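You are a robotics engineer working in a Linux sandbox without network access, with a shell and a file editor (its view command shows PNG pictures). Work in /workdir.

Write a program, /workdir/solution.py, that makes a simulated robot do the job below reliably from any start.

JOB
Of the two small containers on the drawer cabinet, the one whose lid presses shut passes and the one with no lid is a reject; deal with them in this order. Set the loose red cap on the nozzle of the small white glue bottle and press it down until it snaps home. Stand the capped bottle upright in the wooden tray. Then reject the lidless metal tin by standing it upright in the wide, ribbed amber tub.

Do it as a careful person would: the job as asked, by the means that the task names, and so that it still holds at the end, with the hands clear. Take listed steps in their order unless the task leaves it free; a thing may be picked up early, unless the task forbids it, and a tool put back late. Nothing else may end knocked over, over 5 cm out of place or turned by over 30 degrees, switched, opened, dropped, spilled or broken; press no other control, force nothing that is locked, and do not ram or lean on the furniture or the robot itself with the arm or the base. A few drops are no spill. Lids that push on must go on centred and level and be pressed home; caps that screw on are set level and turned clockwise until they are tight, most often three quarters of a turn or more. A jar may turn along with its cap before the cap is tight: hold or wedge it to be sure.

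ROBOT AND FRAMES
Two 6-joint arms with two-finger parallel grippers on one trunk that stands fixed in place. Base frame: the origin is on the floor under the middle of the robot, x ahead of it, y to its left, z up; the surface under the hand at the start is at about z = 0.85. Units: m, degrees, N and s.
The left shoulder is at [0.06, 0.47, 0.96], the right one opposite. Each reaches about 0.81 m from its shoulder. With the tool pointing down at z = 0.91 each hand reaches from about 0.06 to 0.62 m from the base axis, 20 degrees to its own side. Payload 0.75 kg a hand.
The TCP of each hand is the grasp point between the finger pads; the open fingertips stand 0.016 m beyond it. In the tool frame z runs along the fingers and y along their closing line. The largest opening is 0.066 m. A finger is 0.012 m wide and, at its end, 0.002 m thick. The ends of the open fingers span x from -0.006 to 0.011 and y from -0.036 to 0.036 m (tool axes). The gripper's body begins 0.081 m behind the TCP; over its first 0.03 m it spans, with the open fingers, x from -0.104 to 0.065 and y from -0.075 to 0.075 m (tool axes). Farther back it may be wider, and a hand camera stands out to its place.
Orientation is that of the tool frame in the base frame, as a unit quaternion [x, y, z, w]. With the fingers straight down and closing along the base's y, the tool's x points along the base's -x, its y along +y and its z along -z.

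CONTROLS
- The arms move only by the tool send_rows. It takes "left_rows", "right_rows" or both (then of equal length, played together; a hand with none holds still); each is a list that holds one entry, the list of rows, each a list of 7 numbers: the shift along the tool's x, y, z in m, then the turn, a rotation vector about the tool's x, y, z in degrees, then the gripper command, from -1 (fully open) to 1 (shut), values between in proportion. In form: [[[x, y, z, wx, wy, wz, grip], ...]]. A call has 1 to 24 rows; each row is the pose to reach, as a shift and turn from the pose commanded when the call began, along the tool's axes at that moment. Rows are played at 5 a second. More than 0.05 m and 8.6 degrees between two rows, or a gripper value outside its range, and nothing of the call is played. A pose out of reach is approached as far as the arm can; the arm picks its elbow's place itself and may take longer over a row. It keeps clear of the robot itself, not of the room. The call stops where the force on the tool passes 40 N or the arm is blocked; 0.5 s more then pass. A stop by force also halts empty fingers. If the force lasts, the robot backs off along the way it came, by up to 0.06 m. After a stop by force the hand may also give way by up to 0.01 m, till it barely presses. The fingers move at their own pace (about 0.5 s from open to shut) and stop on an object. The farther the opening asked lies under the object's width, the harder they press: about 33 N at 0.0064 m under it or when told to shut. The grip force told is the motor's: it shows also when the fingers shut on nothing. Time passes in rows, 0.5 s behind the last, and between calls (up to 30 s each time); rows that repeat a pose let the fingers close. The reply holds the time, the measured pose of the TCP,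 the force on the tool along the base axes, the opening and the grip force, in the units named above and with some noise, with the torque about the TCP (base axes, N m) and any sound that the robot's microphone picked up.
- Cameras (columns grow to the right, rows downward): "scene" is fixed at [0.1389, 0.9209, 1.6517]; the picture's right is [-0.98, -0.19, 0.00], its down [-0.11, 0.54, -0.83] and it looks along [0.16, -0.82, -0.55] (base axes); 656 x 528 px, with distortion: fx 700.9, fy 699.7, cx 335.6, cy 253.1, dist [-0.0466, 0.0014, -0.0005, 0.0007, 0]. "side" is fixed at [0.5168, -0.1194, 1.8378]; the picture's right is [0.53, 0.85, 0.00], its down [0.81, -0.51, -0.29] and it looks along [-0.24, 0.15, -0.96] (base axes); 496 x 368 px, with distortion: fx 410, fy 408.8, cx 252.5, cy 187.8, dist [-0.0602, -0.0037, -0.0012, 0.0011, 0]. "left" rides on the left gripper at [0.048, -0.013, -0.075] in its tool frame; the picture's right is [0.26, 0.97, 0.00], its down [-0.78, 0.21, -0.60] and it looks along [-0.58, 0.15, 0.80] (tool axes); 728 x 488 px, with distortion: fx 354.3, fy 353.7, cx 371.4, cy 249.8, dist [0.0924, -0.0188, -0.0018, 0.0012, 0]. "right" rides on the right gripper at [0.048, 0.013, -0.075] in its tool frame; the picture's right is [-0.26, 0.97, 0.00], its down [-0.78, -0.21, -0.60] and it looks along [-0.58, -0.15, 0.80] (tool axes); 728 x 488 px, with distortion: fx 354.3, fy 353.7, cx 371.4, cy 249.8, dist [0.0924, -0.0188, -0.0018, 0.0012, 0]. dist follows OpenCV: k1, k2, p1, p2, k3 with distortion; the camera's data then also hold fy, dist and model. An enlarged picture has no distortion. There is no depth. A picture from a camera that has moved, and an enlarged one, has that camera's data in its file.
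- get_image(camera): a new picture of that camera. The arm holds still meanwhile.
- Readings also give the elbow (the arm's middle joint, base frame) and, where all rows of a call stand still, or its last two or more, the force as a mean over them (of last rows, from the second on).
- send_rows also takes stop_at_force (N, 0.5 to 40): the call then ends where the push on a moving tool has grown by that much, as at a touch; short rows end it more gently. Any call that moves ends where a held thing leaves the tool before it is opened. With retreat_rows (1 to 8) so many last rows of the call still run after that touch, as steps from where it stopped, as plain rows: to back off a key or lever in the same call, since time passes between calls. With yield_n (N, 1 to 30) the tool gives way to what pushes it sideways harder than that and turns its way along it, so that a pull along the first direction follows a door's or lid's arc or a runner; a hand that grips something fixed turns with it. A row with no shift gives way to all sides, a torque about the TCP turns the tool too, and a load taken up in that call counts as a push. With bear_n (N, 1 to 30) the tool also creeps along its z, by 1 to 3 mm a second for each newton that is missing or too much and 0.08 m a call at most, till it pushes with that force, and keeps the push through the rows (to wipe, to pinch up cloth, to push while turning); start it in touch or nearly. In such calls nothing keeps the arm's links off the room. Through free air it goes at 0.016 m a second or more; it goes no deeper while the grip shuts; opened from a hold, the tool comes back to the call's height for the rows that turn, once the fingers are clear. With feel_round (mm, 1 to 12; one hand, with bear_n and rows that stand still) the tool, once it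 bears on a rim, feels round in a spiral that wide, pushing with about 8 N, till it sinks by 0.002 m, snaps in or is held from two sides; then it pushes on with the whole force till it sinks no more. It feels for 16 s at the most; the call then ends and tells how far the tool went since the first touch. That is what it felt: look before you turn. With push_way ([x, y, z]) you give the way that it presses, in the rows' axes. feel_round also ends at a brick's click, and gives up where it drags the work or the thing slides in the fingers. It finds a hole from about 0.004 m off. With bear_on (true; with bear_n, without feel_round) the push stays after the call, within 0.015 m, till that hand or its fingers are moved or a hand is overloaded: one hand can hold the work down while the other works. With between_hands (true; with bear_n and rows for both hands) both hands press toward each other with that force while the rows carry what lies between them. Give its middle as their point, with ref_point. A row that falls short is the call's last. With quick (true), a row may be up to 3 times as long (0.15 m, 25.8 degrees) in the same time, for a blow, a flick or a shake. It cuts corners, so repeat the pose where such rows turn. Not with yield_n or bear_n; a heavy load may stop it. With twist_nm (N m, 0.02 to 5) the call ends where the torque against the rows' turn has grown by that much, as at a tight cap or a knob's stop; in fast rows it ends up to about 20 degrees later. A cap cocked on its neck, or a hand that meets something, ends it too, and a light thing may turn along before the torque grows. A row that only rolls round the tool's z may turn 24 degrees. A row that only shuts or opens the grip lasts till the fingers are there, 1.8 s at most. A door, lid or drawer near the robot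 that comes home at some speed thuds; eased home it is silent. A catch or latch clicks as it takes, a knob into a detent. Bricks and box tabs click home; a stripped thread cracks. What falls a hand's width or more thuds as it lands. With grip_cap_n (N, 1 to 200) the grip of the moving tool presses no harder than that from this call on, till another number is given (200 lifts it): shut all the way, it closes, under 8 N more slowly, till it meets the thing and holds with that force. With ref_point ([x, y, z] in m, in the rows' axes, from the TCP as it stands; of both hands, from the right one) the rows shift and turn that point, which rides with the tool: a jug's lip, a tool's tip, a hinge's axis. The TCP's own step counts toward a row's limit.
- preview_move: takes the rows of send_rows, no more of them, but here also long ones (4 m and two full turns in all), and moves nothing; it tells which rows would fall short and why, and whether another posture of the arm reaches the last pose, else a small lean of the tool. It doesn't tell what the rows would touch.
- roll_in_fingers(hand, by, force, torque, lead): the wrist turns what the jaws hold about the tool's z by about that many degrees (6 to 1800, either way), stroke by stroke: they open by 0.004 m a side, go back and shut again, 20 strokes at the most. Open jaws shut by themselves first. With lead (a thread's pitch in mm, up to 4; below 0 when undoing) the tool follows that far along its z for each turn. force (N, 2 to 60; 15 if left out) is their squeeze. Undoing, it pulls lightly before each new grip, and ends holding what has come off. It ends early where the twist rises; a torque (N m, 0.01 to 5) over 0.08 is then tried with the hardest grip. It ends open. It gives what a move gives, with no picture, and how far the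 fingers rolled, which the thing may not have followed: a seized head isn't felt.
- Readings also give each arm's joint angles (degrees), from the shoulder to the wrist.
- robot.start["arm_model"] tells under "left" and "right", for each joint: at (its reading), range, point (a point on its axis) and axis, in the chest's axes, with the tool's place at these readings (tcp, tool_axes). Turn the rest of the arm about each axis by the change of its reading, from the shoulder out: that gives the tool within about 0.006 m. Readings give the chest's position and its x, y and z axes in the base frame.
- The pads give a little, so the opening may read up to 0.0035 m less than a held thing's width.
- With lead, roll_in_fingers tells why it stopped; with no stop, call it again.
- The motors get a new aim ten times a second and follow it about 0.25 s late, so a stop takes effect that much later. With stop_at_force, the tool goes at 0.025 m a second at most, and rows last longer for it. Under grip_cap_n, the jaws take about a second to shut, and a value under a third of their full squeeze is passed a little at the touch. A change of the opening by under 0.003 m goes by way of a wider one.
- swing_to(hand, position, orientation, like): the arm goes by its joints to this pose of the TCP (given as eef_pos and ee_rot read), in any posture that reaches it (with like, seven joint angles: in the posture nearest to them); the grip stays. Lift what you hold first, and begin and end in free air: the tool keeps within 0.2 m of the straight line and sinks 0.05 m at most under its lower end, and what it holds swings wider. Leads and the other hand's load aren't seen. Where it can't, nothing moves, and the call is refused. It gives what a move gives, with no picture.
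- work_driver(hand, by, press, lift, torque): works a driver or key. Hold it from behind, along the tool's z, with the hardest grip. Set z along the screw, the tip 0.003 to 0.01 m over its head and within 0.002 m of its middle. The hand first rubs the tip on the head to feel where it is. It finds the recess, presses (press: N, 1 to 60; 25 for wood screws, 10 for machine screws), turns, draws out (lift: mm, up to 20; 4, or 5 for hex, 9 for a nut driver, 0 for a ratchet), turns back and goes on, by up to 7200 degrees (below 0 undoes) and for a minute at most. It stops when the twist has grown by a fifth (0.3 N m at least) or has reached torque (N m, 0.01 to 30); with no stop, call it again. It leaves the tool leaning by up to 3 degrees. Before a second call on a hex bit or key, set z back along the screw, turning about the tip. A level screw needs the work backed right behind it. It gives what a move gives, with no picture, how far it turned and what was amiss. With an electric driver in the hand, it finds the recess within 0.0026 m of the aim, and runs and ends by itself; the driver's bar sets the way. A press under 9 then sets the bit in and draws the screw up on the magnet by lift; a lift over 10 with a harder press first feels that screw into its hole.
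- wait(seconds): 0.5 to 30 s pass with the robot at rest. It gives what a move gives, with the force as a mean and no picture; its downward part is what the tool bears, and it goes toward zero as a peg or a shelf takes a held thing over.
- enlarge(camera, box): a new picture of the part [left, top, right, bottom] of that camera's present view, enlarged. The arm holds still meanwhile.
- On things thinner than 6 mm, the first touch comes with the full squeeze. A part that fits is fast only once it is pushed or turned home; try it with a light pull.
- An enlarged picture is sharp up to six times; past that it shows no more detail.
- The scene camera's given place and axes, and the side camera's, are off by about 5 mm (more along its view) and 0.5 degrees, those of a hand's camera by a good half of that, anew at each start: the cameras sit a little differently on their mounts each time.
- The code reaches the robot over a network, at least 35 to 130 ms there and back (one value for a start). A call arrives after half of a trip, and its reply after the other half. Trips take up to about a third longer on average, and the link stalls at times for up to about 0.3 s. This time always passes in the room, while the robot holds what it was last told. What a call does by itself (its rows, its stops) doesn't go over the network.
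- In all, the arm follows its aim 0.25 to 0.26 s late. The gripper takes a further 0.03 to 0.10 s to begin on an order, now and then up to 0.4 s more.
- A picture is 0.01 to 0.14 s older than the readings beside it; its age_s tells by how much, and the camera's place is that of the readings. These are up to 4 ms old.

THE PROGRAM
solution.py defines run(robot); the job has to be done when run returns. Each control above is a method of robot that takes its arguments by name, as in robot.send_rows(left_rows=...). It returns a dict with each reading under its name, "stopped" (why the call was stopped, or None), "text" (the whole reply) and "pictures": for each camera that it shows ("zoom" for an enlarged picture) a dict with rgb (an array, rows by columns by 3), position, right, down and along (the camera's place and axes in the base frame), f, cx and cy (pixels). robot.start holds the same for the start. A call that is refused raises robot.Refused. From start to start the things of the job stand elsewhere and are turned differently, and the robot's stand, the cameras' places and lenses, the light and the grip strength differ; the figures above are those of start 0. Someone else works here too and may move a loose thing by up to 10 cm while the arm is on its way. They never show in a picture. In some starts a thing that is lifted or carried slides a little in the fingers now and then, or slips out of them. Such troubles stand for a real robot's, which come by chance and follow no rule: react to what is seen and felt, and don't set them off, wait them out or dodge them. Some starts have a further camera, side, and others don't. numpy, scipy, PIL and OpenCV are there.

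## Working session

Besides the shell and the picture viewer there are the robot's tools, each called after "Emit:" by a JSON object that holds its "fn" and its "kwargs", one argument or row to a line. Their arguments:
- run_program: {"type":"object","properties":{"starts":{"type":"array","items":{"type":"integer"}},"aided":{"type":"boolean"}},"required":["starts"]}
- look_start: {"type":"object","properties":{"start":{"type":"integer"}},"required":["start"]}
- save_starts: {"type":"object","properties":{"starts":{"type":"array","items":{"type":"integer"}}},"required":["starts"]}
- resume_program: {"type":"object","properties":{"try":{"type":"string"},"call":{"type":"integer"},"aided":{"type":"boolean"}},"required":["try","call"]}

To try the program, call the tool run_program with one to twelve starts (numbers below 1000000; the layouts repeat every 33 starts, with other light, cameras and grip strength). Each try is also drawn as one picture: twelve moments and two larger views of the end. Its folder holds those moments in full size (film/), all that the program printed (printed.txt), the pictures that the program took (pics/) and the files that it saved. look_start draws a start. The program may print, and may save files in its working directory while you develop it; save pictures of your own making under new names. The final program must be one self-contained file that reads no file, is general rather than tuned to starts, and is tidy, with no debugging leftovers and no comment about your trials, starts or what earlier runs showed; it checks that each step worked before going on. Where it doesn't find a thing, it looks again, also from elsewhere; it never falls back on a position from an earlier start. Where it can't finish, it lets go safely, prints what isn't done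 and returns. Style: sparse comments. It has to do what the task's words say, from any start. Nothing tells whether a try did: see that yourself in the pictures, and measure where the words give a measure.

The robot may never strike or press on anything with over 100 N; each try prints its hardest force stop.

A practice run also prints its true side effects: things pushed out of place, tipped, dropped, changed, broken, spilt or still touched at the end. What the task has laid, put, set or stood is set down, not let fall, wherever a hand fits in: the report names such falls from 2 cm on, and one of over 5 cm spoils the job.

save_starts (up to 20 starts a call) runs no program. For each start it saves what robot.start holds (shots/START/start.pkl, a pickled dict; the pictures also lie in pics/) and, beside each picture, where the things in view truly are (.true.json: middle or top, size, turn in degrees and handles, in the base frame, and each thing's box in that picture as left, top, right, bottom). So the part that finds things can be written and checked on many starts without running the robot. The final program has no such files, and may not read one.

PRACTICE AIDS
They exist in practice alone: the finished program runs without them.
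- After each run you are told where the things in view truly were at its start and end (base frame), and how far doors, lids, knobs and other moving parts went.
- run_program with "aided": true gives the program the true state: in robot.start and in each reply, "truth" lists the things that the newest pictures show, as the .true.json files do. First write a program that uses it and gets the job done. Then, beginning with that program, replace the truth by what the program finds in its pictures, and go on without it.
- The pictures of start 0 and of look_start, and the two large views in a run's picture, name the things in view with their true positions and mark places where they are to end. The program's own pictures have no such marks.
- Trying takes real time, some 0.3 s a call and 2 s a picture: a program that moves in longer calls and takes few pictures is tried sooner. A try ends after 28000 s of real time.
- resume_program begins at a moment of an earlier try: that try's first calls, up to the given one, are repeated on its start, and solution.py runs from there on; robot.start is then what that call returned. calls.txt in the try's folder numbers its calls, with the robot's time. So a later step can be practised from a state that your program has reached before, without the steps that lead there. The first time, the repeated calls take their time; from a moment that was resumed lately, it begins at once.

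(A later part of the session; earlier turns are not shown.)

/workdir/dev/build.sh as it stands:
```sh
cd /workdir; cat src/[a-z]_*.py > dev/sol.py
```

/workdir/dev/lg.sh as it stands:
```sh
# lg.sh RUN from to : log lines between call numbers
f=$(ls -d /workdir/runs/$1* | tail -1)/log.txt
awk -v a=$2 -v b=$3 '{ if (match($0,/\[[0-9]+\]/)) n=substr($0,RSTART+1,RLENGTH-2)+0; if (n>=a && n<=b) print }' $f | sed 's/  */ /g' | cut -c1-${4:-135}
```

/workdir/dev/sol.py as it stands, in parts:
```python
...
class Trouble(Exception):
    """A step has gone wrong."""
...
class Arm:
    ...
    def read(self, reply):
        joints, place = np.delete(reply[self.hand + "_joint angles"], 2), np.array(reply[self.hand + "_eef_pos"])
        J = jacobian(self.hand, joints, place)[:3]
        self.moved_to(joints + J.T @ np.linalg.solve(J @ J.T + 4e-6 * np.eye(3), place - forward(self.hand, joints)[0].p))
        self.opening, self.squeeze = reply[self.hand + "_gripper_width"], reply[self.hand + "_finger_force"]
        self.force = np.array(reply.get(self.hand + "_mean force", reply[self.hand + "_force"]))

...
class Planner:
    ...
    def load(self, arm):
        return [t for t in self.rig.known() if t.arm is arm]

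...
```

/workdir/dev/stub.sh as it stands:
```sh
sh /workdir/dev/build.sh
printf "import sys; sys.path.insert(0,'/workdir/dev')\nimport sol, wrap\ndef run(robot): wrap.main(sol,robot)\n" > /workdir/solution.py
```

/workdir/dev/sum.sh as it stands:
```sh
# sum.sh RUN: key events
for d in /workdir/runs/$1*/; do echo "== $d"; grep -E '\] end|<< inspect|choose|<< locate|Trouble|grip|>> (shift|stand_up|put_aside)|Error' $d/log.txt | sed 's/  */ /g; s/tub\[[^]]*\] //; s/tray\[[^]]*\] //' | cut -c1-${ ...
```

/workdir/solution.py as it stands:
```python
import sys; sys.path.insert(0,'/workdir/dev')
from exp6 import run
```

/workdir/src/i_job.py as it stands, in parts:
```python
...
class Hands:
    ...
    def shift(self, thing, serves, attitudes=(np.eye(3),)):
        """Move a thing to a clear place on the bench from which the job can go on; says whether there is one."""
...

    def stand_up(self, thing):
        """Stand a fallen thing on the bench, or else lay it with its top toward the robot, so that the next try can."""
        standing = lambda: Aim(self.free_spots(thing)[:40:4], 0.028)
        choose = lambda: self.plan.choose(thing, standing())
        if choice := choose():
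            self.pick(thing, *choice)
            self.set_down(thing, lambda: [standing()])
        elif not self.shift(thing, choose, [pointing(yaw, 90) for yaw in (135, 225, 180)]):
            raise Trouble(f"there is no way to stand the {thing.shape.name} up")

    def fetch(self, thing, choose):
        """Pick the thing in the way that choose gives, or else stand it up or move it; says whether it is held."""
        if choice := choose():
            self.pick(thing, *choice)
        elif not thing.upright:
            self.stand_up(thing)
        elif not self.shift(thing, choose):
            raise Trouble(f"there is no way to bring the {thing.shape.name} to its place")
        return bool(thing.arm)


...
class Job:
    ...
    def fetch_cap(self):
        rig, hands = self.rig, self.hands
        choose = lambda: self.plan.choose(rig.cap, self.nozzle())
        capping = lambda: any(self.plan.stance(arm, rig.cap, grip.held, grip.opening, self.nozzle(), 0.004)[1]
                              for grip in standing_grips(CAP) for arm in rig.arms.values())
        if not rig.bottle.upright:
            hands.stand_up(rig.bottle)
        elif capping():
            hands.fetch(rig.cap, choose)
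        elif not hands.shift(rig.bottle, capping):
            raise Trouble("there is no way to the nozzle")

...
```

```bash
cd /workdir; python - <<'E'
p='src/i_job.py'; s=open(p).read()
s=s.replace('''    def stand_up(self, thing):''','''    def make_room(self, thing, serves):
        """Shift the thing, or else the tin, which may be in its way."""
        return self.shift(thing, serves) or thing is not self.rig.tin and self.shift(self.rig.tin, serves)

    def stand_up(self, thing):''')
s=s.replace("elif not self.shift(thing, choose):\n            raise Trouble(f\"there is no way to bring","elif not self.make_room(thing, choose):\n            raise Trouble(f\"there is no way to bring")
s=s.replace("elif not hands.shift(rig.bottle, capping):","elif not hands.make_room(rig.bottle, capping):")
open(p,'w').write(s)
E
sh dev/build.sh; cd dev; export OMP_NUM_THREADS=1; python t_dry.py 52,55; timeout 500 python t_dry.py 200 240
```

```text
 52 tin[379. 158.] tin:l0 cap:l15 bottle:r50 tin:l40 gap 20@2 12s
 55 tin[397. 110.] tin:l0 tin:l15 cap:l10 bottle:r35 tin:l30 gap 10@2 14s
200 cap[457. -28.] cap:l35 bottle:r25 tin:l40 gap 28@2 7s
201 bottle[503. -30.] cap:r30 tin:l50 gap 27@2 6s
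202 cap[390.  -6.] cap:r15 tin:l45 gap 28@3 7s
203 bottle[407. -72.] cap:r25 tin:l35 gap 29@2 7s
204 cap[363.   4.] cap:r20 tin:l30 gap 24@2 7s
205 bottle[ 500. -112.] cap:r15 tin:l30 gap 27@2 8s
206 cap[ 465. -116.] cap:r15 tin:r40 gap 29@2 6s
207 bottle[380.   1.] cap:r15 tin:l30 gap 25@2 7s
208 cap[489.  81.] cap:l15 bottle:r15 tin:l40 gap 24@2 8s
209 bottle[432. -32.] cap:r15 tin:l30 gap 23@2 9s
210 cap[334. -26.] cap:r20 tin:l30 gap 30@2 11s
211 bottle[299. -47.] cap:r15 tin:l30 gap 28@3 10s
212 cap[282. -44.] cap:r15 tin:l30 gap 22@2 10s
213 bottle[447.  26.] cap:l20 bottle:r25 tin:l40 gap 27@2 10s
214 cap[467.  40.] cap:r30 tin:l50 gap 21@2 8s
215 bottle[ 309. -106.] cap:r15 tin:l30 gap 28@2 11s
216 cap[443.  52.] cap:r40 tin:l30 gap 22@2 11s
217 bottle[447. -79.] cap:r15 tin:l40 gap 24@2 9s
218 cap[420. -28.] cap:l20 bottle:r25 tin:l45 gap 25@4 10s
219 bottle[ 330. -129.] cap:r15 tin:l40 gap 23@2 10s
220 cap[411.  37.] cap:l15 bottle:r15 tin:l30 gap 20@2 15s
221 bottle[521.  38.] cap:r45 tin:l25 gap 30@2 11s
222 cap[328. -87.] cap:r15 tin:l30 gap 25@2 11s
223 bottle[ 423. -129.] cap:r35 tin:l40 gap 26@2 8s
224 cap[368. -33.] cap:r15 tin:l50 gap 26@2 7s
225 bottle[ 401. -182.] cap:r15 tin:l45 gap 22@2 8s
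226 cap[425. -32.] cap:r15 tin:l35 gap 30@2 9s
227 bottle[ 429. -101.] cap:r15 tin:l30 gap 17@2 10s
228 cap[ 291. -117.] cap:r15 tin:l30 gap 24@2 11s
229 bottle[ 459. -192.] cap:r15 tin:r40 gap 27@2 9s
230 cap[386.  54.] cap:r20 tin:l30 gap 26@2 10s
231 bottle[376.  62.] cap:r40 tin:l40 gap 20@2 8s
232 cap[302. -86.] cap:r15 tin:l30 gap 18@2 12s
233 bottle[524.  14.] cap:r40 tin:l30 gap 16@2 13s
234 cap[476. -92.] cap:r15 tin:l30 gap 28@3 9s
235 bottle[536. -75.] cap:r35 tin:l30 gap 14@2 13s
236 cap[493. 134.] tin:l0 cap:l40 tin:l40 gap 15@3 14s
237 bottle[ 443. -106.] cap:r15 tin:l50 gap 14@2 8s
238 cap[396.  29.] cap:r35 tin:l30 gap 16@2 11s
239 bottle[410.  48.] cap:r30 tin:l30 gap 28@2 11s
```

```bash
cd /workdir; sh dev/build.sh; printf "import sys; sys.path.insert(0,'/workdir/dev')\nfrom exp6 import run\n" > solution.py; echo '{"8":["drop","cap",7,1.0],"3":["move","tray","down",[0.04,-0.05]],"5":["move","tub","down",[-0.04,0.05]]}' > dev/plan.json
```

```text
(no output)
```

Emit:
{"fn": "run_program", "kwargs": {
  "starts": [8,3,5],
  "aided": true
}}

```text
start 8: the program ran to its end; ended at 193 s after 101 calls; force stops 0; side effects: none; picture: runs/028_start8/film.png
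truly, at the start (base frame, m): labelled thin-glue bottle middle [0.306, -0.184, 0.902], turned -31.0 degrees; wooden tray top [0.446, -0.24, 0.858], turned 88.0 degrees; swab tin middle [0.313, 0.083, 0.9], turned 85.0 degrees; wax tub top [0.508, 0.064, 0.862], turned -16.0 degrees; nozzle cap middle [0.326, 0.0, 0.862], turned 90.0 degrees; amber glue tub middle [0.508, 0.064, 0.907], turned -16.0 degrees; wooden tray middle [0.446, -0.24, 0.875], turned 90.0 degrees; lid middle [0.48, 0.42, 1.033], turned -100.0 degrees; top abrasives cabinet drawer middle [0.471, -0.08, 0.719], slid to 0.0 (shut 0.0, open 0.385)
truly, at the end (base frame, m): labelled thin-glue bottle middle [0.328, -0.063, 0.902], turned -20.0 degrees; wooden tray top [0.446, -0.24, 0.858], turned 88.0 degrees; swab tin middle [0.313, 0.083, 0.9], turned 85.0 degrees; wax tub top [0.508, 0.064, 0.862], turned -16.0 degrees; nozzle cap middle [0.328, -0.063, 0.945], turned 82.0 degrees; lid middle [0.48, 0.42, 1.033], turned -100.0 degrees; wooden tray middle [0.446, -0.24, 0.875], turned 90.0 degrees; wood-glue bottle middle [0.48, 0.42, 0.944], turned -100.0 degrees; amber glue tub middle [0.508, 0.064, 0.907], turned -16.0 degrees
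truly, parts that move: top abrasives cabinet drawer slides from 0 (shut) to 385 (open) mm: 0 at the start, 0 to 0 on the way, 0 at the end; second abrasives cabinet drawer slides from 0 (shut) to 385 (open) mm: 0 at the start, 0 to 0 on the way, 0 at the end
[43] Trouble: left the tool
[82] SOUND snap

start 3: the program ran to its end; ended at 221 s after 105 calls; force stops 0; side effects: none; picture: runs/028_start3/film.png
truly, at the start (base frame, m): labelled thin-glue bottle middle [0.465, -0.032, 0.902], turned 42.0 degrees; wooden tray top [0.427, -0.19, 0.858], turned 88.0 degrees; swab tin middle [0.312, 0.154, 0.9], turned 20.0 degrees; wax tub top [0.538, 0.137, 0.862], turned 155.0 degrees; nozzle cap middle [0.307, 0.05, 0.862], turned 90.0 degrees; wooden tray middle [0.427, -0.19, 0.875], turned 90.0 degrees; amber glue tub middle [0.538, 0.137, 0.907], turned 155.0 degrees; lid middle [0.48, 0.47, 1.033], turned -100.0 degrees; wood-glue bottle middle [0.48, 0.47, 0.944], turned -100.0 degrees; top abrasives cabinet drawer middle [0.471, -0.03, 0.719], slid to 0.0 (shut 0.0, open 0.385)
truly, at the end (base frame, m): labelled thin-glue bottle middle [0.443, -0.193, 0.91], turned 22.0 degrees; wooden tray top [0.427, -0.19, 0.858], turned 88.0 degrees; swab tin middle [0.552, 0.146, 0.912], turned 35.0 degrees; wax tub top [0.54, 0.136, 0.862], turned 155.0 degrees; nozzle cap middle [0.443, -0.193, 0.953], turned 60.0 degrees; wooden tray middle [0.427, -0.19, 0.875], turned 90.0 degrees; wood-glue bottle middle [0.48, 0.47, 0.944], turned -100.0 degrees
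truly, parts that move: top abrasives cabinet drawer slides from 0 (shut) to 385 (open) mm: 0 at the start, 0 to 0 on the way, 0 at the end; second abrasives cabinet drawer slides from 0 (shut) to 385 (open) mm: 0 at the start, 0 to 0 on the way, 0 at the end
[43] SOUND snap
MOVED tray

start 5: the program ran to its end; ended at 226 s after 103 calls; force stops 0; side effects: none; picture: runs/028_start5/film.png
truly, at the start (base frame, m): labelled thin-glue bottle middle [0.495, -0.096, 0.902], turned -3.0 degrees; wooden tray top [0.439, -0.24, 0.858], turned 88.0 degrees; swab tin middle [0.311, 0.109, 0.9], turned -139.0 degrees; wax tub top [0.513, 0.044, 0.862], turned -175.0 degrees; nozzle cap middle [0.319, 0.0, 0.862], turned 90.0 degrees; amber glue tub middle [0.513, 0.044, 0.907], turned -175.0 degrees; wooden tray middle [0.439, -0.24, 0.875], turned 90.0 degrees; lid middle [0.48, 0.42, 1.033], turned -100.0 degrees; top abrasives cabinet drawer middle [0.471, -0.08, 0.719], slid to 0.0 (shut 0.0, open 0.385); wood-glue bottle middle [0.48, 0.42, 0.944], turned -100.0 degrees
truly, at the end (base frame, m): labelled thin-glue bottle middle [0.444, -0.238, 0.91], turned -13.0 degrees; wooden tray top [0.439, -0.24, 0.858], turned 88.0 degrees; swab tin middle [0.516, 0.031, 0.912], turned -118.0 degrees; wax tub top [0.514, 0.043, 0.862], turned -175.0 degrees; nozzle cap middle [0.444, -0.238, 0.953], turned 59.0 degrees; wooden tray middle [0.439, -0.24, 0.875], turned 90.0 degrees; lid middle [0.48, 0.42, 1.033], turned -100.0 degrees; wood-glue bottle middle [0.48, 0.42, 0.944], turned -100.0 degrees
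truly, parts that move: top abrasives cabinet drawer slides from 0 (shut) to 385 (open) mm: 0 at the start, 0 to 0 on the way, 0 at the end; second abrasives cabinet drawer slides from 0 (shut) to 385 (open) mm: 0 at the start, 0 to 0 on the way, 0 at the end
[40] SOUND snap
MOVED tub
[80] Trouble: the tub is not where it was
```

```bash
cd /workdir; sh dev/sum.sh 028_start8 30 130; sh dev/lg.sh 028_start8 42 50; echo; sh dev/sum.sh 028_start3 30 150; sh dev/lg.sh 028_start3 84 110 150 | grep -v "^ \[" 
```

```text
== /workdir/runs/028_start8/
[2] choose cap 0.0217 right 15.0 [ 59.4 32.2 80. 3.4 53.1 -12.3]
[20] grip 0.0104 0.012 32.7
[43] Trouble: left the tool
[47] choose cap 0.015 right 15.0 [ 47.8 -2.5 114. 2.5 53. -3.3]
[61] grip 0.0105 0.012 33.2
[84] >> put_aside bottle t=49
[43] Trouble: left the tool
[43] >> recover t=33
[46] << recover None tub[ 3.8 -0.3 0.6] tray[ 9.8 -0.2 -0.1] tin[ 2.8 -1.2 -0. ] bottle[3.2 0.2 0.2]
 [47] scene f4054 cap s0.97/0.85 c1.00 v0.99 miss [-2.5 5.1 -6.9] [2.1 1. 0.3] z0.9
[47] >> cap_bottle t=34
[47] choose cap 0.015 right 15.0 [ 47.8 -2.5 114. 2.5 53. -3.3]
[47] >> pick cap t=34

== /workdir/runs/028_start3/
[2] choose cap 0.0211 right 20.0 [65.3 36.2 74. -2.4 49.9 6.6]
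[18] grip 0.0104 0.012 32.2
[67] choose tin 0.0166 left 30.0 [ 54.3 -2.9 121.1 5.4 32. -9.6]
[82] grip 0.0045 0.0047 33.2
[84] << pick tin None tub[ 1.6 -3.4 0.6] tray[ 4.8 -10. -0. ] tin[ 0. -1.7 1.3] bottle[ 1.1 -2.6 1.6]
[84] >> set_down tin t=64
[84] way_to 0.0187
[90] way_to 0.019
[95] down 0.002 [ 1.3 -1.9 1.4] [ 14.9 -10.1 4.7]
[96] down 0.005 [ 2.4 -2.1 1.3] [ 15.1 -12.2 5.5]
[96] >> release tin t=70
[98] << release tin None tub[-0.6 -2.5 0.6] tray[ 4.8 -10. -0. ] tin[ 0.6 -5.2 0. ] bottle[ 1.1 -2.6 1.6]
[98] << set_down tin None tub[-0.6 -2.5 0.6] tray[ 4.8 -10. -0. ] tin[ 0.6 -5.2 0. ] bottle[ 1.1 -2.6 1.6]
```

View /workdir/runs/028_start8/film.png

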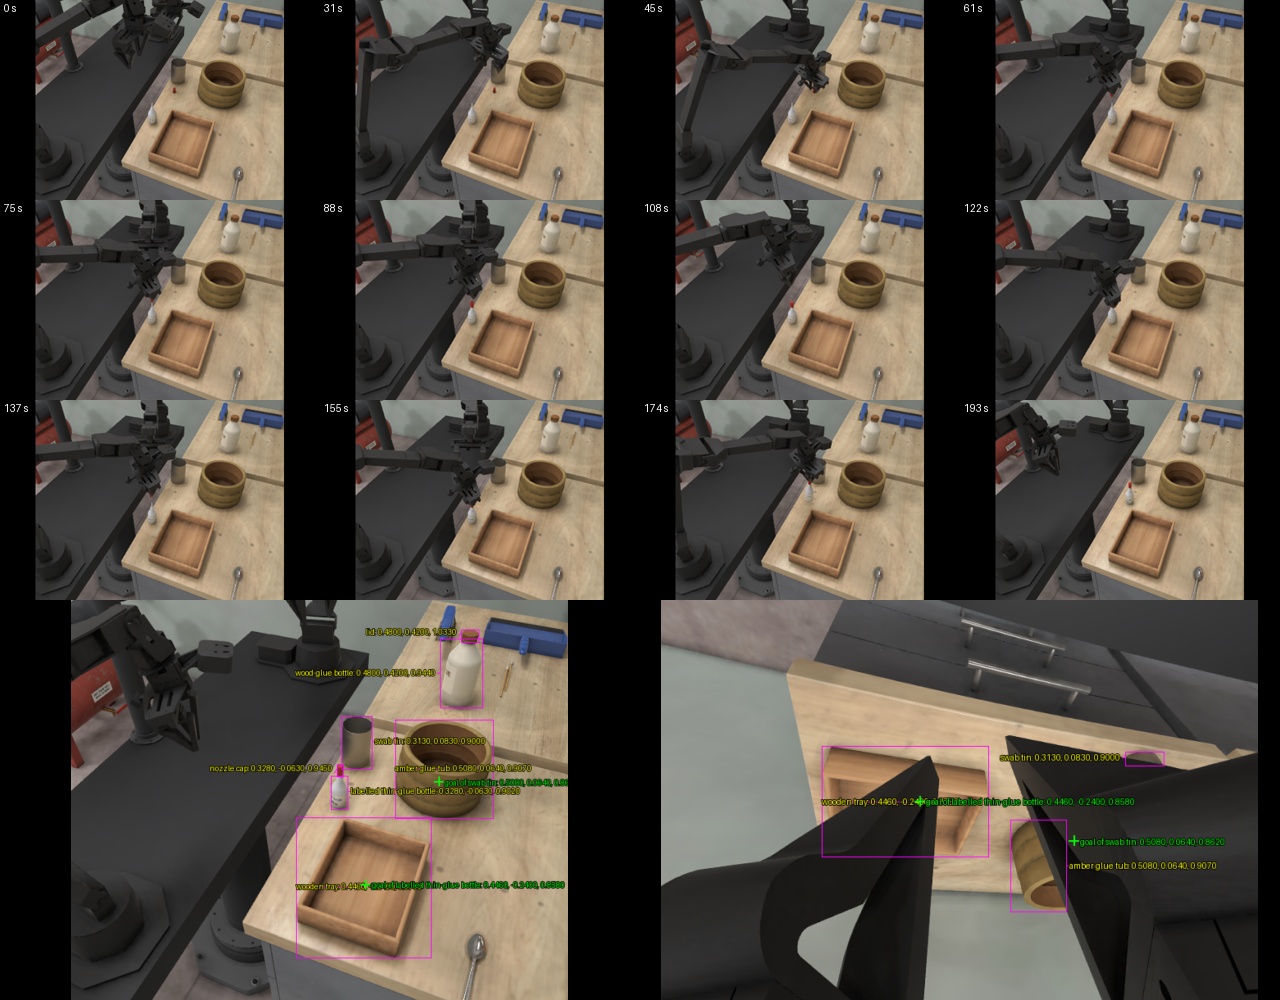

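```bash
cd /workdir/dev; cat tk.py; cat > t_tub.py <<'E'
import pickle,glob,sys,numpy as np
np.set_printoptions(precision=1,suppress=True)
for d in sorted(glob.glob('/workdir/runs/02[0-9]_*')):
    try: L=pickle.load(open(d+'/log.pkl','rb'))
    except Exception: continue
    out=[]
    for name in ('amber glue tub','wooden tray'):
        last=None
        for i,(n,k,o,_) in enumerate(L):
            for t in o.get('truth',[]):
                if t['name']==name and 'centre' in t:
                    c=np.array(t['centre'])
                    if last is not None and np.abs(c-last).max()>0.0004: out.append(f'{name[-4:]}@{i}:{(c-last)*1e3}')
                    last=c
    print(d[-12:],*out)
E
python t_tub.py
```

```text
"""tk.py RUN name [from to]: truth track of a thing (changes only) with the tool"""
from viz import *; import sys
N={'cap':'nozzle cap','bottle':'labelled thin-glue bottle','tin':'swab tin','tub':'amber glue tub','tray':'wooden tray'}
L=pickle.load(open(sorted(glob.glob(f'/workdir/runs/{sys.argv[1]}*/log.pkl'),key=len)[0],'rb')); a,b=map(int,sys.argv[3:5]) if len(sys.argv)>3 else (0,9999); last={}
for i,(n,k,o,_) in enumerate(L):
    T=tdict(o.get('truth',[])); s=''
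    for name in sys.argv[2].split(','):
        t=T.get(N[name])
        if t and (t['centre'],t['tilt'])!=last.get(name): last[name]=(t['centre'],t['tilt']); s+=f" {name} {' '.join(str(round(c*1e3)) for c in t['centre'])} t{t['tilt']}"
    if s and a<=i<=b: print(i,s,end=' |')
print()
/020_start34  tub@111:[ 1. -1.  0.]
/020_start35
/020_start36
/020_start37
/020_start38
/020_start39
/020_start40
/020_start41  tub@79:[ 2. -3.  0.]
/020_start42
/020_start43
/020_start44  tub@96:[1. 0. 0.]
/020_start45
/022_start47  tub@86:[ 1. -1.  0.]
/023_start11
/023_start14
/023_start17
/023_start18  tub@95:[1. 0. 0.]
/023_start47
s/023_start7
s/024_start0  tub@115:[1. 0. 0.]
s/024_start1
s/024_start2
s/024_start3
s/025_start0  tub@20:[2. 0. 0.]  tub@61:[ 1. -1.  0.]
/025_start10  tub@22:[ 1. -2.  0.]
/025_start12
s/025_start2
s/025_start9
s/026_start2
s/026_start3
s/026_start4
s/026_start5
s/026_start9  tub@117:[1. 0. 0.]
/027_start12
/027_start15
s/027_start2
s/027_start4
s/027_start6
s/027_start8
s/028_start3  tub@95:[1. 0. 0.]  tub@96:[ 1. -1.  0.]
s/028_start5  tub@94:[ 1. -1.  0.]
s/028_start8
```

```bash
cd /workdir; sh dev/stub.sh
```

```text
(no output)
```

Emit:
{"fn": "run_program", "kwargs": {
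  "starts": [66,67,68,70,72,74,75,76,78,79,81,82],
  "aided": true
}}

```text
start 66: the program ran to its end; ended at 294 s after 143 calls; force stops 0; side effects: none; picture: runs/029_start66/film.png
truly, at the start (base frame, m): labelled thin-glue bottle middle [0.306, 0.008, 0.902], turned -41.0 degrees; wooden tray top [0.435, -0.19, 0.858], turned 88.0 degrees; swab tin middle [0.33, 0.156, 0.9], turned 150.0 degrees; wax tub top [0.562, 0.107, 0.862], turned 56.0 degrees; nozzle cap middle [0.315, 0.05, 0.862], turned 90.0 degrees; wooden tray middle [0.435, -0.19, 0.875], turned 90.0 degrees; amber glue tub middle [0.562, 0.107, 0.907], turned 56.0 degrees; lid middle [0.48, 0.47, 1.033], turned -100.0 degrees; top abrasives cabinet drawer middle [0.471, -0.03, 0.719], slid to 0.0 (shut 0.0, open 0.385)
truly, at the end (base frame, m): labelled thin-glue bottle middle [0.437, -0.189, 0.91], turned -78.0 degrees; wooden tray top [0.435, -0.19, 0.858], turned 88.0 degrees; swab tin middle [0.575, 0.105, 0.912], turned 145.0 degrees; wax tub top [0.562, 0.107, 0.862], turned 56.0 degrees; nozzle cap middle [0.437, -0.189, 0.953], turned 69.0 degrees; wooden tray middle [0.435, -0.19, 0.875], turned 90.0 degrees; lid middle [0.48, 0.47, 1.033], turned -100.0 degrees; wood-glue bottle middle [0.48, 0.47, 0.944], turned -100.0 degrees
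truly, parts that move: top abrasives cabinet drawer slides from 0 (shut) to 385 (open) mm: 0 at the start, 0 to 0 on the way, 0 at the end; second abrasives cabinet drawer slides from 0 (shut) to 385 (open) mm: 0 at the start, 0 to 0 on the way, 0 at the end
[57] Trouble: the bottle is not where it was
[85] SOUND snap

start 67: the program ran to its end; ended at 280 s after 138 calls; force stops 0; side effects: none; picture: runs/029_start67/film.png
truly, at the start (base frame, m): labelled thin-glue bottle middle [0.346, 0.005, 0.902], turned 37.0 degrees; wooden tray top [0.534, -0.19, 0.858], turned 88.0 degrees; swab tin middle [0.413, 0.187, 0.9], turned -149.0 degrees; wax tub top [0.652, 0.137, 0.862], turned -167.0 degrees; nozzle cap middle [0.414, 0.05, 0.862], turned 90.0 degrees; lid middle [0.48, 0.47, 1.033], turned -100.0 degrees; wooden tray middle [0.534, -0.19, 0.875], turned 90.0 degrees; wood-glue bottle middle [0.48, 0.47, 0.944], turned -100.0 degrees; amber glue tub middle [0.652, 0.137, 0.907], turned -167.0 degrees; top abrasives cabinet drawer middle [0.471, -0.03, 0.719], slid to 0.0 (shut 0.0, open 0.385)
truly, at the end (base frame, m): labelled thin-glue bottle middle [0.536, -0.19, 0.91], turned 8.0 degrees; wooden tray top [0.534, -0.19, 0.858], turned 88.0 degrees; swab tin middle [0.628, 0.134, 0.912], turned -145.0 degrees; wax tub top [0.652, 0.136, 0.862], turned -167.0 degrees; lid middle [0.48, 0.47, 1.033], turned -100.0 degrees; nozzle cap middle [0.536, -0.19, 0.953], turned 85.0 degrees; wood-glue bottle middle [0.48, 0.47, 0.944], turned -100.0 degrees
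truly, parts that move: top abrasives cabinet drawer slides from 0 (shut) to 385 (open) mm: 0 at the start, 0 to 0 on the way, 0 at the end; second abrasives cabinet drawer slides from 0 (shut) to 385 (open) mm: 0 at the start, 0 to 0 on the way, 0 at the end
[47] SOUND snap

start 68: the program ran to its end; ended at 235 s after 111 calls; force stops 0; side effects: none; picture: runs/029_start68/film.png
truly, at the start (base frame, m): labelled thin-glue bottle middle [0.463, -0.1, 0.902], turned 21.0 degrees; wooden tray top [0.414, -0.24, 0.858], turned 88.0 degrees; swab tin middle [0.346, 0.097, 0.9], turned 68.0 degrees; wax tub top [0.506, 0.078, 0.862], turned 88.0 degrees; nozzle cap middle [0.294, 0.0, 0.862], turned 90.0 degrees; wooden tray middle [0.414, -0.24, 0.875], turned 90.0 degrees; amber glue tub middle [0.506, 0.078, 0.907], turned 88.0 degrees; lid middle [0.48, 0.42, 1.033], turned -100.0 degrees; teaspoon middle [0.614, -0.33, 0.857], turned 90.0 degrees; top abrasives cabinet drawer middle [0.471, -0.08, 0.719], slid to 0.0 (shut 0.0, open 0.385); wood-glue bottle middle [0.48, 0.42, 0.944], turned -100.0 degrees
truly, at the end (base frame, m): labelled thin-glue bottle middle [0.416, -0.239, 0.91], turned 11.0 degrees; wooden tray top [0.414, -0.24, 0.858], turned 88.0 degrees; swab tin middle [0.519, 0.084, 0.912], turned 68.0 degrees; wax tub top [0.506, 0.078, 0.862], turned 88.0 degrees; nozzle cap middle [0.416, -0.239, 0.953], turned 59.0 degrees; wooden tray middle [0.414, -0.24, 0.875], turned 90.0 degrees; lid middle [0.48, 0.42, 1.033], turned -100.0 degrees; wood-glue bottle middle [0.48, 0.42, 0.944], turned -100.0 degrees; amber glue tub middle [0.506, 0.078, 0.907], turned 88.0 degrees
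truly, parts that move: top abrasives cabinet drawer slides from 0 (shut) to 385 (open) mm: 0 at the start, 0 to 0 on the way, 0 at the end; second abrasives cabinet drawer slides from 0 (shut) to 385 (open) mm: 0 at the start, 0 to 0 on the way, 0 at the end
[42] SOUND snap
[71] Trouble: the tin is not where it was

start 70: the program ran to its end; ended at 208 s after 96 calls; force stops 0; side effects: none; picture: runs/029_start70/film.png
truly, at the start (base frame, m): labelled thin-glue bottle middle [0.362, -0.048, 0.902], turned -74.0 degrees; wooden tray top [0.544, -0.29, 0.858], turned 88.0 degrees; swab tin middle [0.316, 0.073, 0.9], turned -92.0 degrees; wax tub top [0.55, 0.05, 0.862], turned 91.0 degrees; nozzle cap middle [0.424, -0.05, 0.862], turned 90.0 degrees; amber glue tub middle [0.55, 0.05, 0.907], turned 91.0 degrees; wooden tray middle [0.544, -0.29, 0.875], turned 90.0 degrees; lid middle [0.48, 0.37, 1.033], turned -100.0 degrees; wood-glue bottle middle [0.48, 0.37, 0.944], turned -100.0 degrees; top abrasives cabinet drawer middle [0.471, -0.13, 0.719], slid to 0.0 (shut 0.0, open 0.385)
truly, at the end (base frame, m): labelled thin-glue bottle middle [0.547, -0.29, 0.91], turned -104.0 degrees; wooden tray top [0.544, -0.29, 0.858], turned 88.0 degrees; swab tin middle [0.552, 0.069, 0.912], turned -96.0 degrees; wax tub top [0.55, 0.05, 0.862], turned 91.0 degrees; lid middle [0.48, 0.37, 1.033], turned -100.0 degrees; wood-glue bottle middle [0.48, 0.37, 0.944], turned -100.0 degrees; nozzle cap middle [0.547, -0.29, 0.953], turned 13.0 degrees
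truly, parts that move: top abrasives cabinet drawer slides from 0 (shut) to 385 (open) mm: 0 at the start, 0 to 0 on the way, 0 at the end; second abrasives cabinet drawer slides from 0 (shut) to 385 (open) mm: 0 at the start, 0 to 0 on the way, 0 at the end
[39] SOUND snap

start 72: the program ran to its end; ended at 261 s after 123 calls; force stops 0; side effects: none; picture: runs/029_start72/film.png
truly, at the start (base frame, m): labelled thin-glue bottle middle [0.46, 0.107, 0.902], turned -11.0 degrees; wooden tray top [0.53, -0.119, 0.858], turned 88.0 degrees; swab tin middle [0.408, 0.227, 0.9], turned 104.0 degrees; wax tub top [0.623, 0.109, 0.862], turned 96.0 degrees; lid middle [0.53, 0.47, 1.033], turned -100.0 degrees; nozzle cap middle [0.41, 0.121, 0.862], turned 90.0 degrees; wood-glue bottle middle [0.53, 0.47, 0.944], turned -100.0 degrees; wooden tray middle [0.53, -0.119, 0.875], turned 90.0 degrees; amber glue tub middle [0.623, 0.109, 0.907], turned 96.0 degrees
truly, at the end (base frame, m): labelled thin-glue bottle middle [0.53, -0.117, 0.91], turned -31.0 degrees; wooden tray top [0.53, -0.119, 0.858], turned 88.0 degrees; swab tin middle [0.617, 0.095, 0.912], turned 106.0 degrees; wax tub top [0.623, 0.109, 0.862], turned 96.0 degrees; nozzle cap middle [0.53, -0.117, 0.953], turned 11.0 degrees
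truly, parts that move: top abrasives cabinet drawer slides from 0 (shut) to 385 (open) mm: 0 at the start, 0 to 0 on the way, 0 at the end; second abrasives cabinet drawer slides from 0 (shut) to 385 (open) mm: 0 at the start, 0 to 0 on the way, 0 at the end
[38] SOUND snap

start 74: the program ran to its end; ended at 228 s after 103 calls; force stops 0; side effects: none; picture: runs/029_start74/film.png
truly, at the start (base frame, m): labelled thin-glue bottle middle [0.306, -0.184, 0.902], turned -31.0 degrees; wooden tray top [0.446, -0.24, 0.858], turned 88.0 degrees; swab tin middle [0.313, 0.083, 0.9], turned 85.0 degrees; wax tub top [0.508, 0.064, 0.862], turned -16.0 degrees; nozzle cap middle [0.326, 0.0, 0.862], turned 90.0 degrees; wooden tray middle [0.446, -0.24, 0.875], turned 90.0 degrees; amber glue tub middle [0.508, 0.064, 0.907], turned -16.0 degrees; lid middle [0.48, 0.42, 1.033], turned -100.0 degrees; top abrasives cabinet drawer middle [0.471, -0.08, 0.719], slid to 0.0 (shut 0.0, open 0.385); wood-glue bottle middle [0.48, 0.42, 0.944], turned -100.0 degrees; teaspoon middle [0.646, -0.33, 0.857], turned 90.0 degrees
truly, at the end (base frame, m): labelled thin-glue bottle middle [0.447, -0.24, 0.91], turned -50.0 degrees; wooden tray top [0.446, -0.24, 0.858], turned 88.0 degrees; swab tin middle [0.51, 0.051, 0.912], turned 106.0 degrees; wax tub top [0.508, 0.064, 0.862], turned -17.0 degrees; nozzle cap middle [0.447, -0.24, 0.953], turned 51.0 degrees; lid middle [0.48, 0.42, 1.033], turned -100.0 degrees; wooden tray middle [0.446, -0.24, 0.875], turned 90.0 degrees; wood-glue bottle middle [0.48, 0.42, 0.944], turned -100.0 degrees; amber glue tub middle [0.508, 0.064, 0.907], turned -17.0 degrees
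truly, parts that move: top abrasives cabinet drawer slides from 0 (shut) to 385 (open) mm: 0 at the start, 0 to 0 on the way, 0 at the end; second abrasives cabinet drawer slides from 0 (shut) to 385 (open) mm: 0 at the start, 0 to 0 on the way, 0 at the end
[43] SOUND snap

start 75: the program ran to its end; ended at 206 s after 99 calls; force stops 0; side effects: none; picture: runs/029_start75/film.png
truly, at the start (base frame, m): labelled thin-glue bottle middle [0.392, 0.11, 0.902], turned 14.0 degrees; wooden tray top [0.48, -0.201, 0.858], turned 88.0 degrees; swab tin middle [0.314, 0.151, 0.9], turned 11.0 degrees; wax tub top [0.538, 0.13, 0.862], turned -5.0 degrees; nozzle cap middle [0.36, 0.039, 0.862], turned 90.0 degrees; lid middle [0.48, 0.42, 1.033], turned -100.0 degrees; wooden tray middle [0.48, -0.201, 0.875], turned 90.0 degrees; amber glue tub middle [0.538, 0.13, 0.907], turned -5.0 degrees; wood-glue bottle middle [0.48, 0.42, 0.944], turned -100.0 degrees; top abrasives cabinet drawer middle [0.471, -0.08, 0.719], slid to 0.0 (shut 0.0, open 0.385)
truly, at the end (base frame, m): labelled thin-glue bottle middle [0.487, -0.196, 0.91], turned -18.0 degrees; wooden tray top [0.48, -0.201, 0.858], turned 88.0 degrees; swab tin middle [0.542, 0.145, 0.912], turned 36.0 degrees; wax tub top [0.538, 0.13, 0.862], turned -5.0 degrees; nozzle cap middle [0.487, -0.196, 0.953], turned 59.0 degrees; lid middle [0.48, 0.42, 1.033], turned -100.0 degrees; wooden tray middle [0.48, -0.201, 0.875], turned 90.0 degrees; wood-glue bottle middle [0.48, 0.42, 0.944], turned -100.0 degrees
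truly, parts that move: top abrasives cabinet drawer slides from 0 (shut) to 385 (open) mm: 0 at the start, 0 to 0 on the way, 0 at the end; second abrasives cabinet drawer slides from 0 (shut) to 385 (open) mm: 0 at the start, 0 to 0 on the way, 0 at the end
[45] SOUND snap

start 76: the program ran to its end; ended at 200 s after 92 calls; force stops 0; side effects: none; picture: runs/029_start76/film.png
truly, at the start (base frame, m): labelled thin-glue bottle middle [0.367, -0.056, 0.902], turned -69.0 degrees; wooden tray top [0.53, -0.251, 0.858], turned 88.0 degrees; swab tin middle [0.403, 0.12, 0.9], turned 95.0 degrees; wax tub top [0.583, 0.066, 0.862], turned 15.0 degrees; nozzle cap middle [0.41, -0.011, 0.862], turned 90.0 degrees; wooden tray middle [0.53, -0.251, 0.875], turned 90.0 degrees; amber glue tub middle [0.583, 0.066, 0.907], turned 15.0 degrees; lid middle [0.53, 0.37, 1.033], turned -100.0 degrees; wood-glue bottle middle [0.53, 0.37, 0.944], turned -100.0 degrees
truly, at the end (base frame, m): labelled thin-glue bottle middle [0.532, -0.251, 0.91], turned -99.0 degrees; wooden tray top [0.53, -0.251, 0.858], turned 88.0 degrees; swab tin middle [0.595, 0.074, 0.912], turned 90.0 degrees; wax tub top [0.584, 0.066, 0.862], turned 15.0 degrees; lid middle [0.53, 0.37, 1.033], turned -100.0 degrees; nozzle cap middle [0.532, -0.251, 0.953], turned 80.0 degrees; wood-glue bottle middle [0.53, 0.37, 0.944], turned -100.0 degrees; wooden tray middle [0.53, -0.251, 0.875], turned 90.0 degrees
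truly, parts that move: top abrasives cabinet drawer slides from 0 (shut) to 385 (open) mm: 0 at the start, 0 to 0 on the way, 0 at the end; second abrasives cabinet drawer slides from 0 (shut) to 385 (open) mm: 0 at the start, 0 to 0 on the way, 0 at the end
[36] SOUND snap

start 78: the program ran to its end; ended at 206 s after 98 calls; force stops 0; side effects: none; picture: runs/029_start78/film.png
truly, at the start (base frame, m): labelled thin-glue bottle middle [0.324, -0.072, 0.902], turned -36.0 degrees; wooden tray top [0.524, -0.24, 0.858], turned 88.0 degrees; swab tin middle [0.303, 0.131, 0.9], turned 15.0 degrees; wax tub top [0.545, 0.007, 0.862], turned 179.0 degrees; nozzle cap middle [0.404, 0.0, 0.862], turned 90.0 degrees; amber glue tub middle [0.545, 0.007, 0.907], turned 179.0 degrees; wooden tray middle [0.524, -0.24, 0.875], turned 90.0 degrees; lid middle [0.48, 0.42, 1.033], turned -100.0 degrees; wood-glue bottle middle [0.48, 0.42, 0.944], turned -100.0 degrees
truly, at the end (base frame, m): labelled thin-glue bottle middle [0.529, -0.24, 0.91], turned -66.0 degrees; wooden tray top [0.524, -0.24, 0.858], turned 88.0 degrees; swab tin middle [0.539, -0.004, 0.912], turned 36.0 degrees; wax tub top [0.545, 0.007, 0.862], turned 178.0 degrees; lid middle [0.48, 0.42, 1.033], turned -100.0 degrees; nozzle cap middle [0.529, -0.24, 0.953], turned 90.0 degrees; wood-glue bottle middle [0.48, 0.42, 0.944], turned -100.0 degrees
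truly, parts that move: top abrasives cabinet drawer slides from 0 (shut) to 385 (open) mm: 0 at the start, 0 to 0 on the way, 0 at the end; second abrasives cabinet drawer slides from 0 (shut) to 385 (open) mm: 0 at the start, 0 to 0 on the way, 0 at the end
[43] SOUND snap

start 79: the program ran to its end; ended at 213 s after 95 calls; force stops 0; side effects: none; picture: runs/029_start79/film.png
truly, at the start (base frame, m): labelled thin-glue bottle middle [0.31, 0.054, 0.902], turned 38.0 degrees; wooden tray top [0.48, -0.201, 0.858], turned 88.0 degrees; swab tin middle [0.317, 0.141, 0.9], turned -1.0 degrees; wax tub top [0.517, 0.088, 0.862], turned -129.0 degrees; nozzle cap middle [0.36, 0.039, 0.862], turned 90.0 degrees; lid middle [0.48, 0.42, 1.033], turned -100.0 degrees; wooden tray middle [0.48, -0.201, 0.875], turned 90.0 degrees; amber glue tub middle [0.517, 0.088, 0.907], turned -129.0 degrees; wood-glue bottle middle [0.48, 0.42, 0.944], turned -100.0 degrees; top abrasives cabinet drawer middle [0.471, -0.08, 0.719], slid to 0.0 (shut 0.0, open 0.385)
truly, at the end (base frame, m): labelled thin-glue bottle middle [0.482, -0.199, 0.91], turned 8.0 degrees; wooden tray top [0.48, -0.201, 0.858], turned 88.0 degrees; swab tin middle [0.531, 0.098, 0.912], turned 11.0 degrees; wax tub top [0.517, 0.088, 0.862], turned -129.0 degrees; nozzle cap middle [0.482, -0.199, 0.953], turned 30.0 degrees; lid middle [0.48, 0.42, 1.033], turned -100.0 degrees; wooden tray middle [0.48, -0.201, 0.875], turned 90.0 degrees; wood-glue bottle middle [0.48, 0.42, 0.944], turned -100.0 degrees; amber glue tub middle [0.517, 0.088, 0.907], turned -129.0 degrees
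truly, parts that move: top abrasives cabinet drawer slides from 0 (shut) to 385 (open) mm: 0 at the start, 0 to 0 on the way, 0 at the end; second abrasives cabinet drawer slides from 0 (shut) to 385 (open) mm: 0 at the start, 0 to 0 on the way, 0 at the end
[40] SOUND snap

start 81: the program ran to its end; ended at 228 s after 104 calls; force stops 0; side effects: none; picture: runs/029_start81/film.png
truly, at the start (base frame, m): labelled thin-glue bottle middle [0.37, -0.089, 0.902], turned 34.0 degrees; wooden tray top [0.417, -0.24, 0.858], turned 88.0 degrees; swab tin middle [0.305, 0.155, 0.9], turned -109.0 degrees; wax tub top [0.547, 0.061, 0.862], turned -65.0 degrees; nozzle cap middle [0.297, 0.0, 0.862], turned 90.0 degrees; wooden tray middle [0.417, -0.24, 0.875], turned 90.0 degrees; amber glue tub middle [0.547, 0.061, 0.907], turned -65.0 degrees; lid middle [0.48, 0.42, 1.033], turned -100.0 degrees; teaspoon middle [0.617, -0.33, 0.857], turned 90.0 degrees; wood-glue bottle middle [0.48, 0.42, 0.944], turned -100.0 degrees; top abrasives cabinet drawer middle [0.471, -0.08, 0.719], slid to 0.0 (shut 0.0, open 0.385)
truly, at the end (base frame, m): labelled thin-glue bottle middle [0.419, -0.239, 0.91], turned 13.0 degrees; wooden tray top [0.417, -0.24, 0.858], turned 88.0 degrees; swab tin middle [0.541, 0.048, 0.912], turned -88.0 degrees; wax tub top [0.548, 0.06, 0.862], turned -65.0 degrees; nozzle cap middle [0.419, -0.239, 0.953], turned 59.0 degrees; wooden tray middle [0.417, -0.24, 0.875], turned 90.0 degrees; lid middle [0.48, 0.42, 1.033], turned -100.0 degrees; wood-glue bottle middle [0.48, 0.42, 0.944], turned -100.0 degrees
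truly, parts that move: top abrasives cabinet drawer slides from 0 (shut) to 385 (open) mm: 0 at the start, 0 to 0 on the way, 0 at the end; second abrasives cabinet drawer slides from 0 (shut) to 385 (open) mm: 0 at the start, 0 to 0 on the way, 0 at the end
[38] SOUND snap
[68] Trouble: the tin has been moved

start 82: the program ran to its end; ended at 209 s after 92 calls; force stops 0; side effects: none; picture: runs/029_start82/film.png
truly, at the start (base frame, m): labelled thin-glue bottle middle [0.422, -0.07, 0.902], turned 24.0 degrees; wooden tray top [0.592, -0.19, 0.858], turned 88.0 degrees; swab tin middle [0.4, 0.172, 0.9], turned 4.0 degrees; wax tub top [0.668, 0.154, 0.862], turned 141.0 degrees; nozzle cap middle [0.472, 0.05, 0.862], turned 90.0 degrees; wooden tray middle [0.592, -0.19, 0.875], turned 90.0 degrees; lid middle [0.53, 0.47, 1.033], turned -100.0 degrees
truly, at the end (base frame, m): labelled thin-glue bottle middle [0.592, -0.19, 0.91], turned 4.0 degrees; wooden tray top [0.592, -0.19, 0.858], turned 88.0 degrees; swab tin middle [0.671, 0.18, 0.912], turned 14.0 degrees; wax tub top [0.667, 0.155, 0.862], turned 141.0 degrees; lid middle [0.53, 0.47, 1.033], turned -100.0 degrees
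truly, parts that move: top abrasives cabinet drawer slides from 0 (shut) to 385 (open) mm: 0 at the start, 0 to 0 on the way, 0 at the end; second abrasives cabinet drawer slides from 0 (shut) to 385 (open) mm: 0 at the start, 0 to 0 on the way, 0 at the end
[37] SOUND snap
```

```bash
cd /workdir; sh dev/sum.sh 029_start66 30 130; cd dev; python tk.py 029_start66 bottle,cap 0 90; cd ..;  sh dev/lg.sh 029_start66 50 62 140; sh dev/sum.sh 029_start67 30 130; sh dev/sum.sh 029_start72 30 130
```

```text
== /workdir/runs/029_start66/
[2] choose cap 0.0203 right 25.0 [64.3 33.9 79.6 -2.7 41.6 5.9]
[41] grip 0.0111 0.012 33.3
[57] << locate bottle False tin[ 2. -0.2 0.1] cap[ 1.2 -2.9 -0.3]
[57] Trouble: the bottle is not where it was
[63] << locate bottle True tin[ 2.2 -0.2 0.1] bottle[ 1.3 -0.6 0. ] cap[ 1.5 -2.9 -1.9]
[103] choose tin 0.014 left 30.0 [ 53.8 -0.6 118.4 -3.6 32.3 6.4]
[118] grip 0.0045 0.0047 32.5
0  bottle 306 8 902 t0 cap 315 50 862 t0 |11  bottle 304 8 902 t0 |13  bottle 302 20 902 t1 |15  bottle 302 19 902 t0 |17  bottle 302 20 902 t0 |36  bottle 302 19 902 t0 |38  bottle 302 20 902 t0 |41  bottle 297 18 903 t5 |42  bottle 293 14 903 t4 cap 312 45 870 t2 |45  bottle 292 12 902 t0 cap 310 41 929 t3 |46  cap 548 -179 968 t3 |47  cap 631 -253 983 t2 |54  cap 631 -253 984 t2 |58  cap 631 -253 985 t2 |62  cap 631 -253 986 t2 |64  cap 355 -41 981 t3 |65  cap 288 9 985 t2 |67  cap 288 10 986 t2 |73  cap 288 10 969 t1 |74  cap 291 9 970 t1 |75  cap 290 11 972 t1 |80  bottle 292 11 902 t0 cap 290 11 962 t2 |81  bottle 292 12 902 t0 cap 290 11 969 t1 |82  cap 290 12 970 t1 |83  bottle 291 11 902 t0 cap 290 11 953 t3 |84  bottle 291 12 902 t0 cap 290 12 948 t0 |85  cap 291 12 945 t0 |86  bottle 291 11 927 t0 cap 291 11 970 t0 |88  bottle 290 11 927 t0 cap 291 12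 970 t0 |89  bottle 291 12 987 t0 cap 291 12 1030 t0 |90  bottle 435 -188 984 t1 cap 435 -188 1027 t1 |
 [50] scene f3575 bottle s0.22/0.13 c0.00 v0.22 miss [ -2.5 6.1 -13.5] [ 1.6 0.5 -1. ] z1.0
 [51] side f2335 bottle s0.43/0.30 c0.71 v1.00 miss [-2.2 27.7 -0.8] [-3.5 -0.5 0.6] z8.4
 [52] left f2341 bottle s0.11/0.07 c0.42 v1.00 miss [1.8 2. 3.4] [-0.5 -0.3 0.6] z0.8
[52] >> locate bottle t=43
 [53] scene f569 bottle s0.49/0.38 c0.23 v0.42 at [ 637.5 -328.8 902.1] [ 0. -0. 1.]
 [54] side f372 bottle s0.42/0.33 c0.61 v1.00 at [ 636.7 -221.4 900.8] [0. 0. 1.]
 [55] side f2360 bottle s0.30/0.24 c0.75 v1.00 miss [-5. -1.7 2.1] [-0.3 0.1 0.3] z0.5
 [56] left f354 bottle s0.25/0.17 c0.36 v0.97 at [ 586.8 -244.6 913. ] [-0. -0.1 1. ]
 [57] right f354 bottle s0.01/0.01 c0.57 v0.29 at [ 625.2 -320.9 899.8] [0. 0. 1.]
[57] << locate bottle False tub[ 2.3 -0.4 0.6] tray[ 6.2 -0.3 -0. ] tin[ 2. -0.2 0.1] cap[ 1.2 -2.9 -0.3]
[57] Trouble: the bottle is not where it was
[57] >> recover t=52
 [59] right f1453 cap s1.00/0.90 c1.00 v0.57 miss [ 0.5 0.1 -0.3] [-0.3 1.2 2.4] z0.5
[59] << recover None tub[ 2.3 -0.4 0.6] tray[ 6.2 -0.2 -0. ] tin[ 2.1 -0.2 0.1] cap[ 1.4 -2.9 -0.8]
[59] >> locate bottle t=52
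 [60] scene f569 bottle s0.46/0.35 c0.28 v0.41 at [ 634.5 -330.3 901.9] [0. 0. 1.]
 [60] scene f569 bottle s0.31/0.14 c0.93 v0.72 at [803. 266. 901.] [-0. -0. 1.]
 [61] side f372 bottle s0.43/0.34 c0.60 v1.00 at [ 636.8 -221.1 900.7] [0. 0. 1.]
 [62] side f2360 bottle s0.28/0.20 c0.75 v1.00 miss [-5.2 -1.8 2.1] [-0.2 0.1 0.1] z0.5
 [62] side f372 bottle s0.65/0.48 c0.93 v1.00 at [292.5 9.9 903.7] [-0. -0. 1.]
== /workdir/runs/029_start67/
[2] choose cap 0.0206 left 10.0 [ 48.1 37.3 70.3 5.9 64. -34.1]
[18] grip 0.0106 0.012 21.9
[49] >> put_aside bottle t=33
[61] choose bottle 0.022 right 15.0 [61.2 30.2 67.1 -0.4 67.7 1.5]
[77] grip 0.0108 0.012 22.1
[95] choose tin 0.0068 left 40.0 [ 37.2 0.7 120.6 -14.1 19.4 18.9]
[111] grip 0.0042 0.0055 22.5
== /workdir/runs/029_start72/
[2] choose cap 0.016 left 25.0 [ 54.8 29.2 87.8 -28.3 59.3 88.7]
[16] grip 0.0105 0.012 23.1
[40] >> put_aside bottle t=41
[52] choose bottle 0.0154 right 50.0 [56.6 42.4 58.4 5.2 29.4 -6.6]
[69] grip 0.0106 0.012 23.2
[86] choose tin 0.0071 left 40.0 [ 35.3 -3. 125.1 -27.8 21.2 38. ]
[100] grip 0.0046 0.0055 22.5
```

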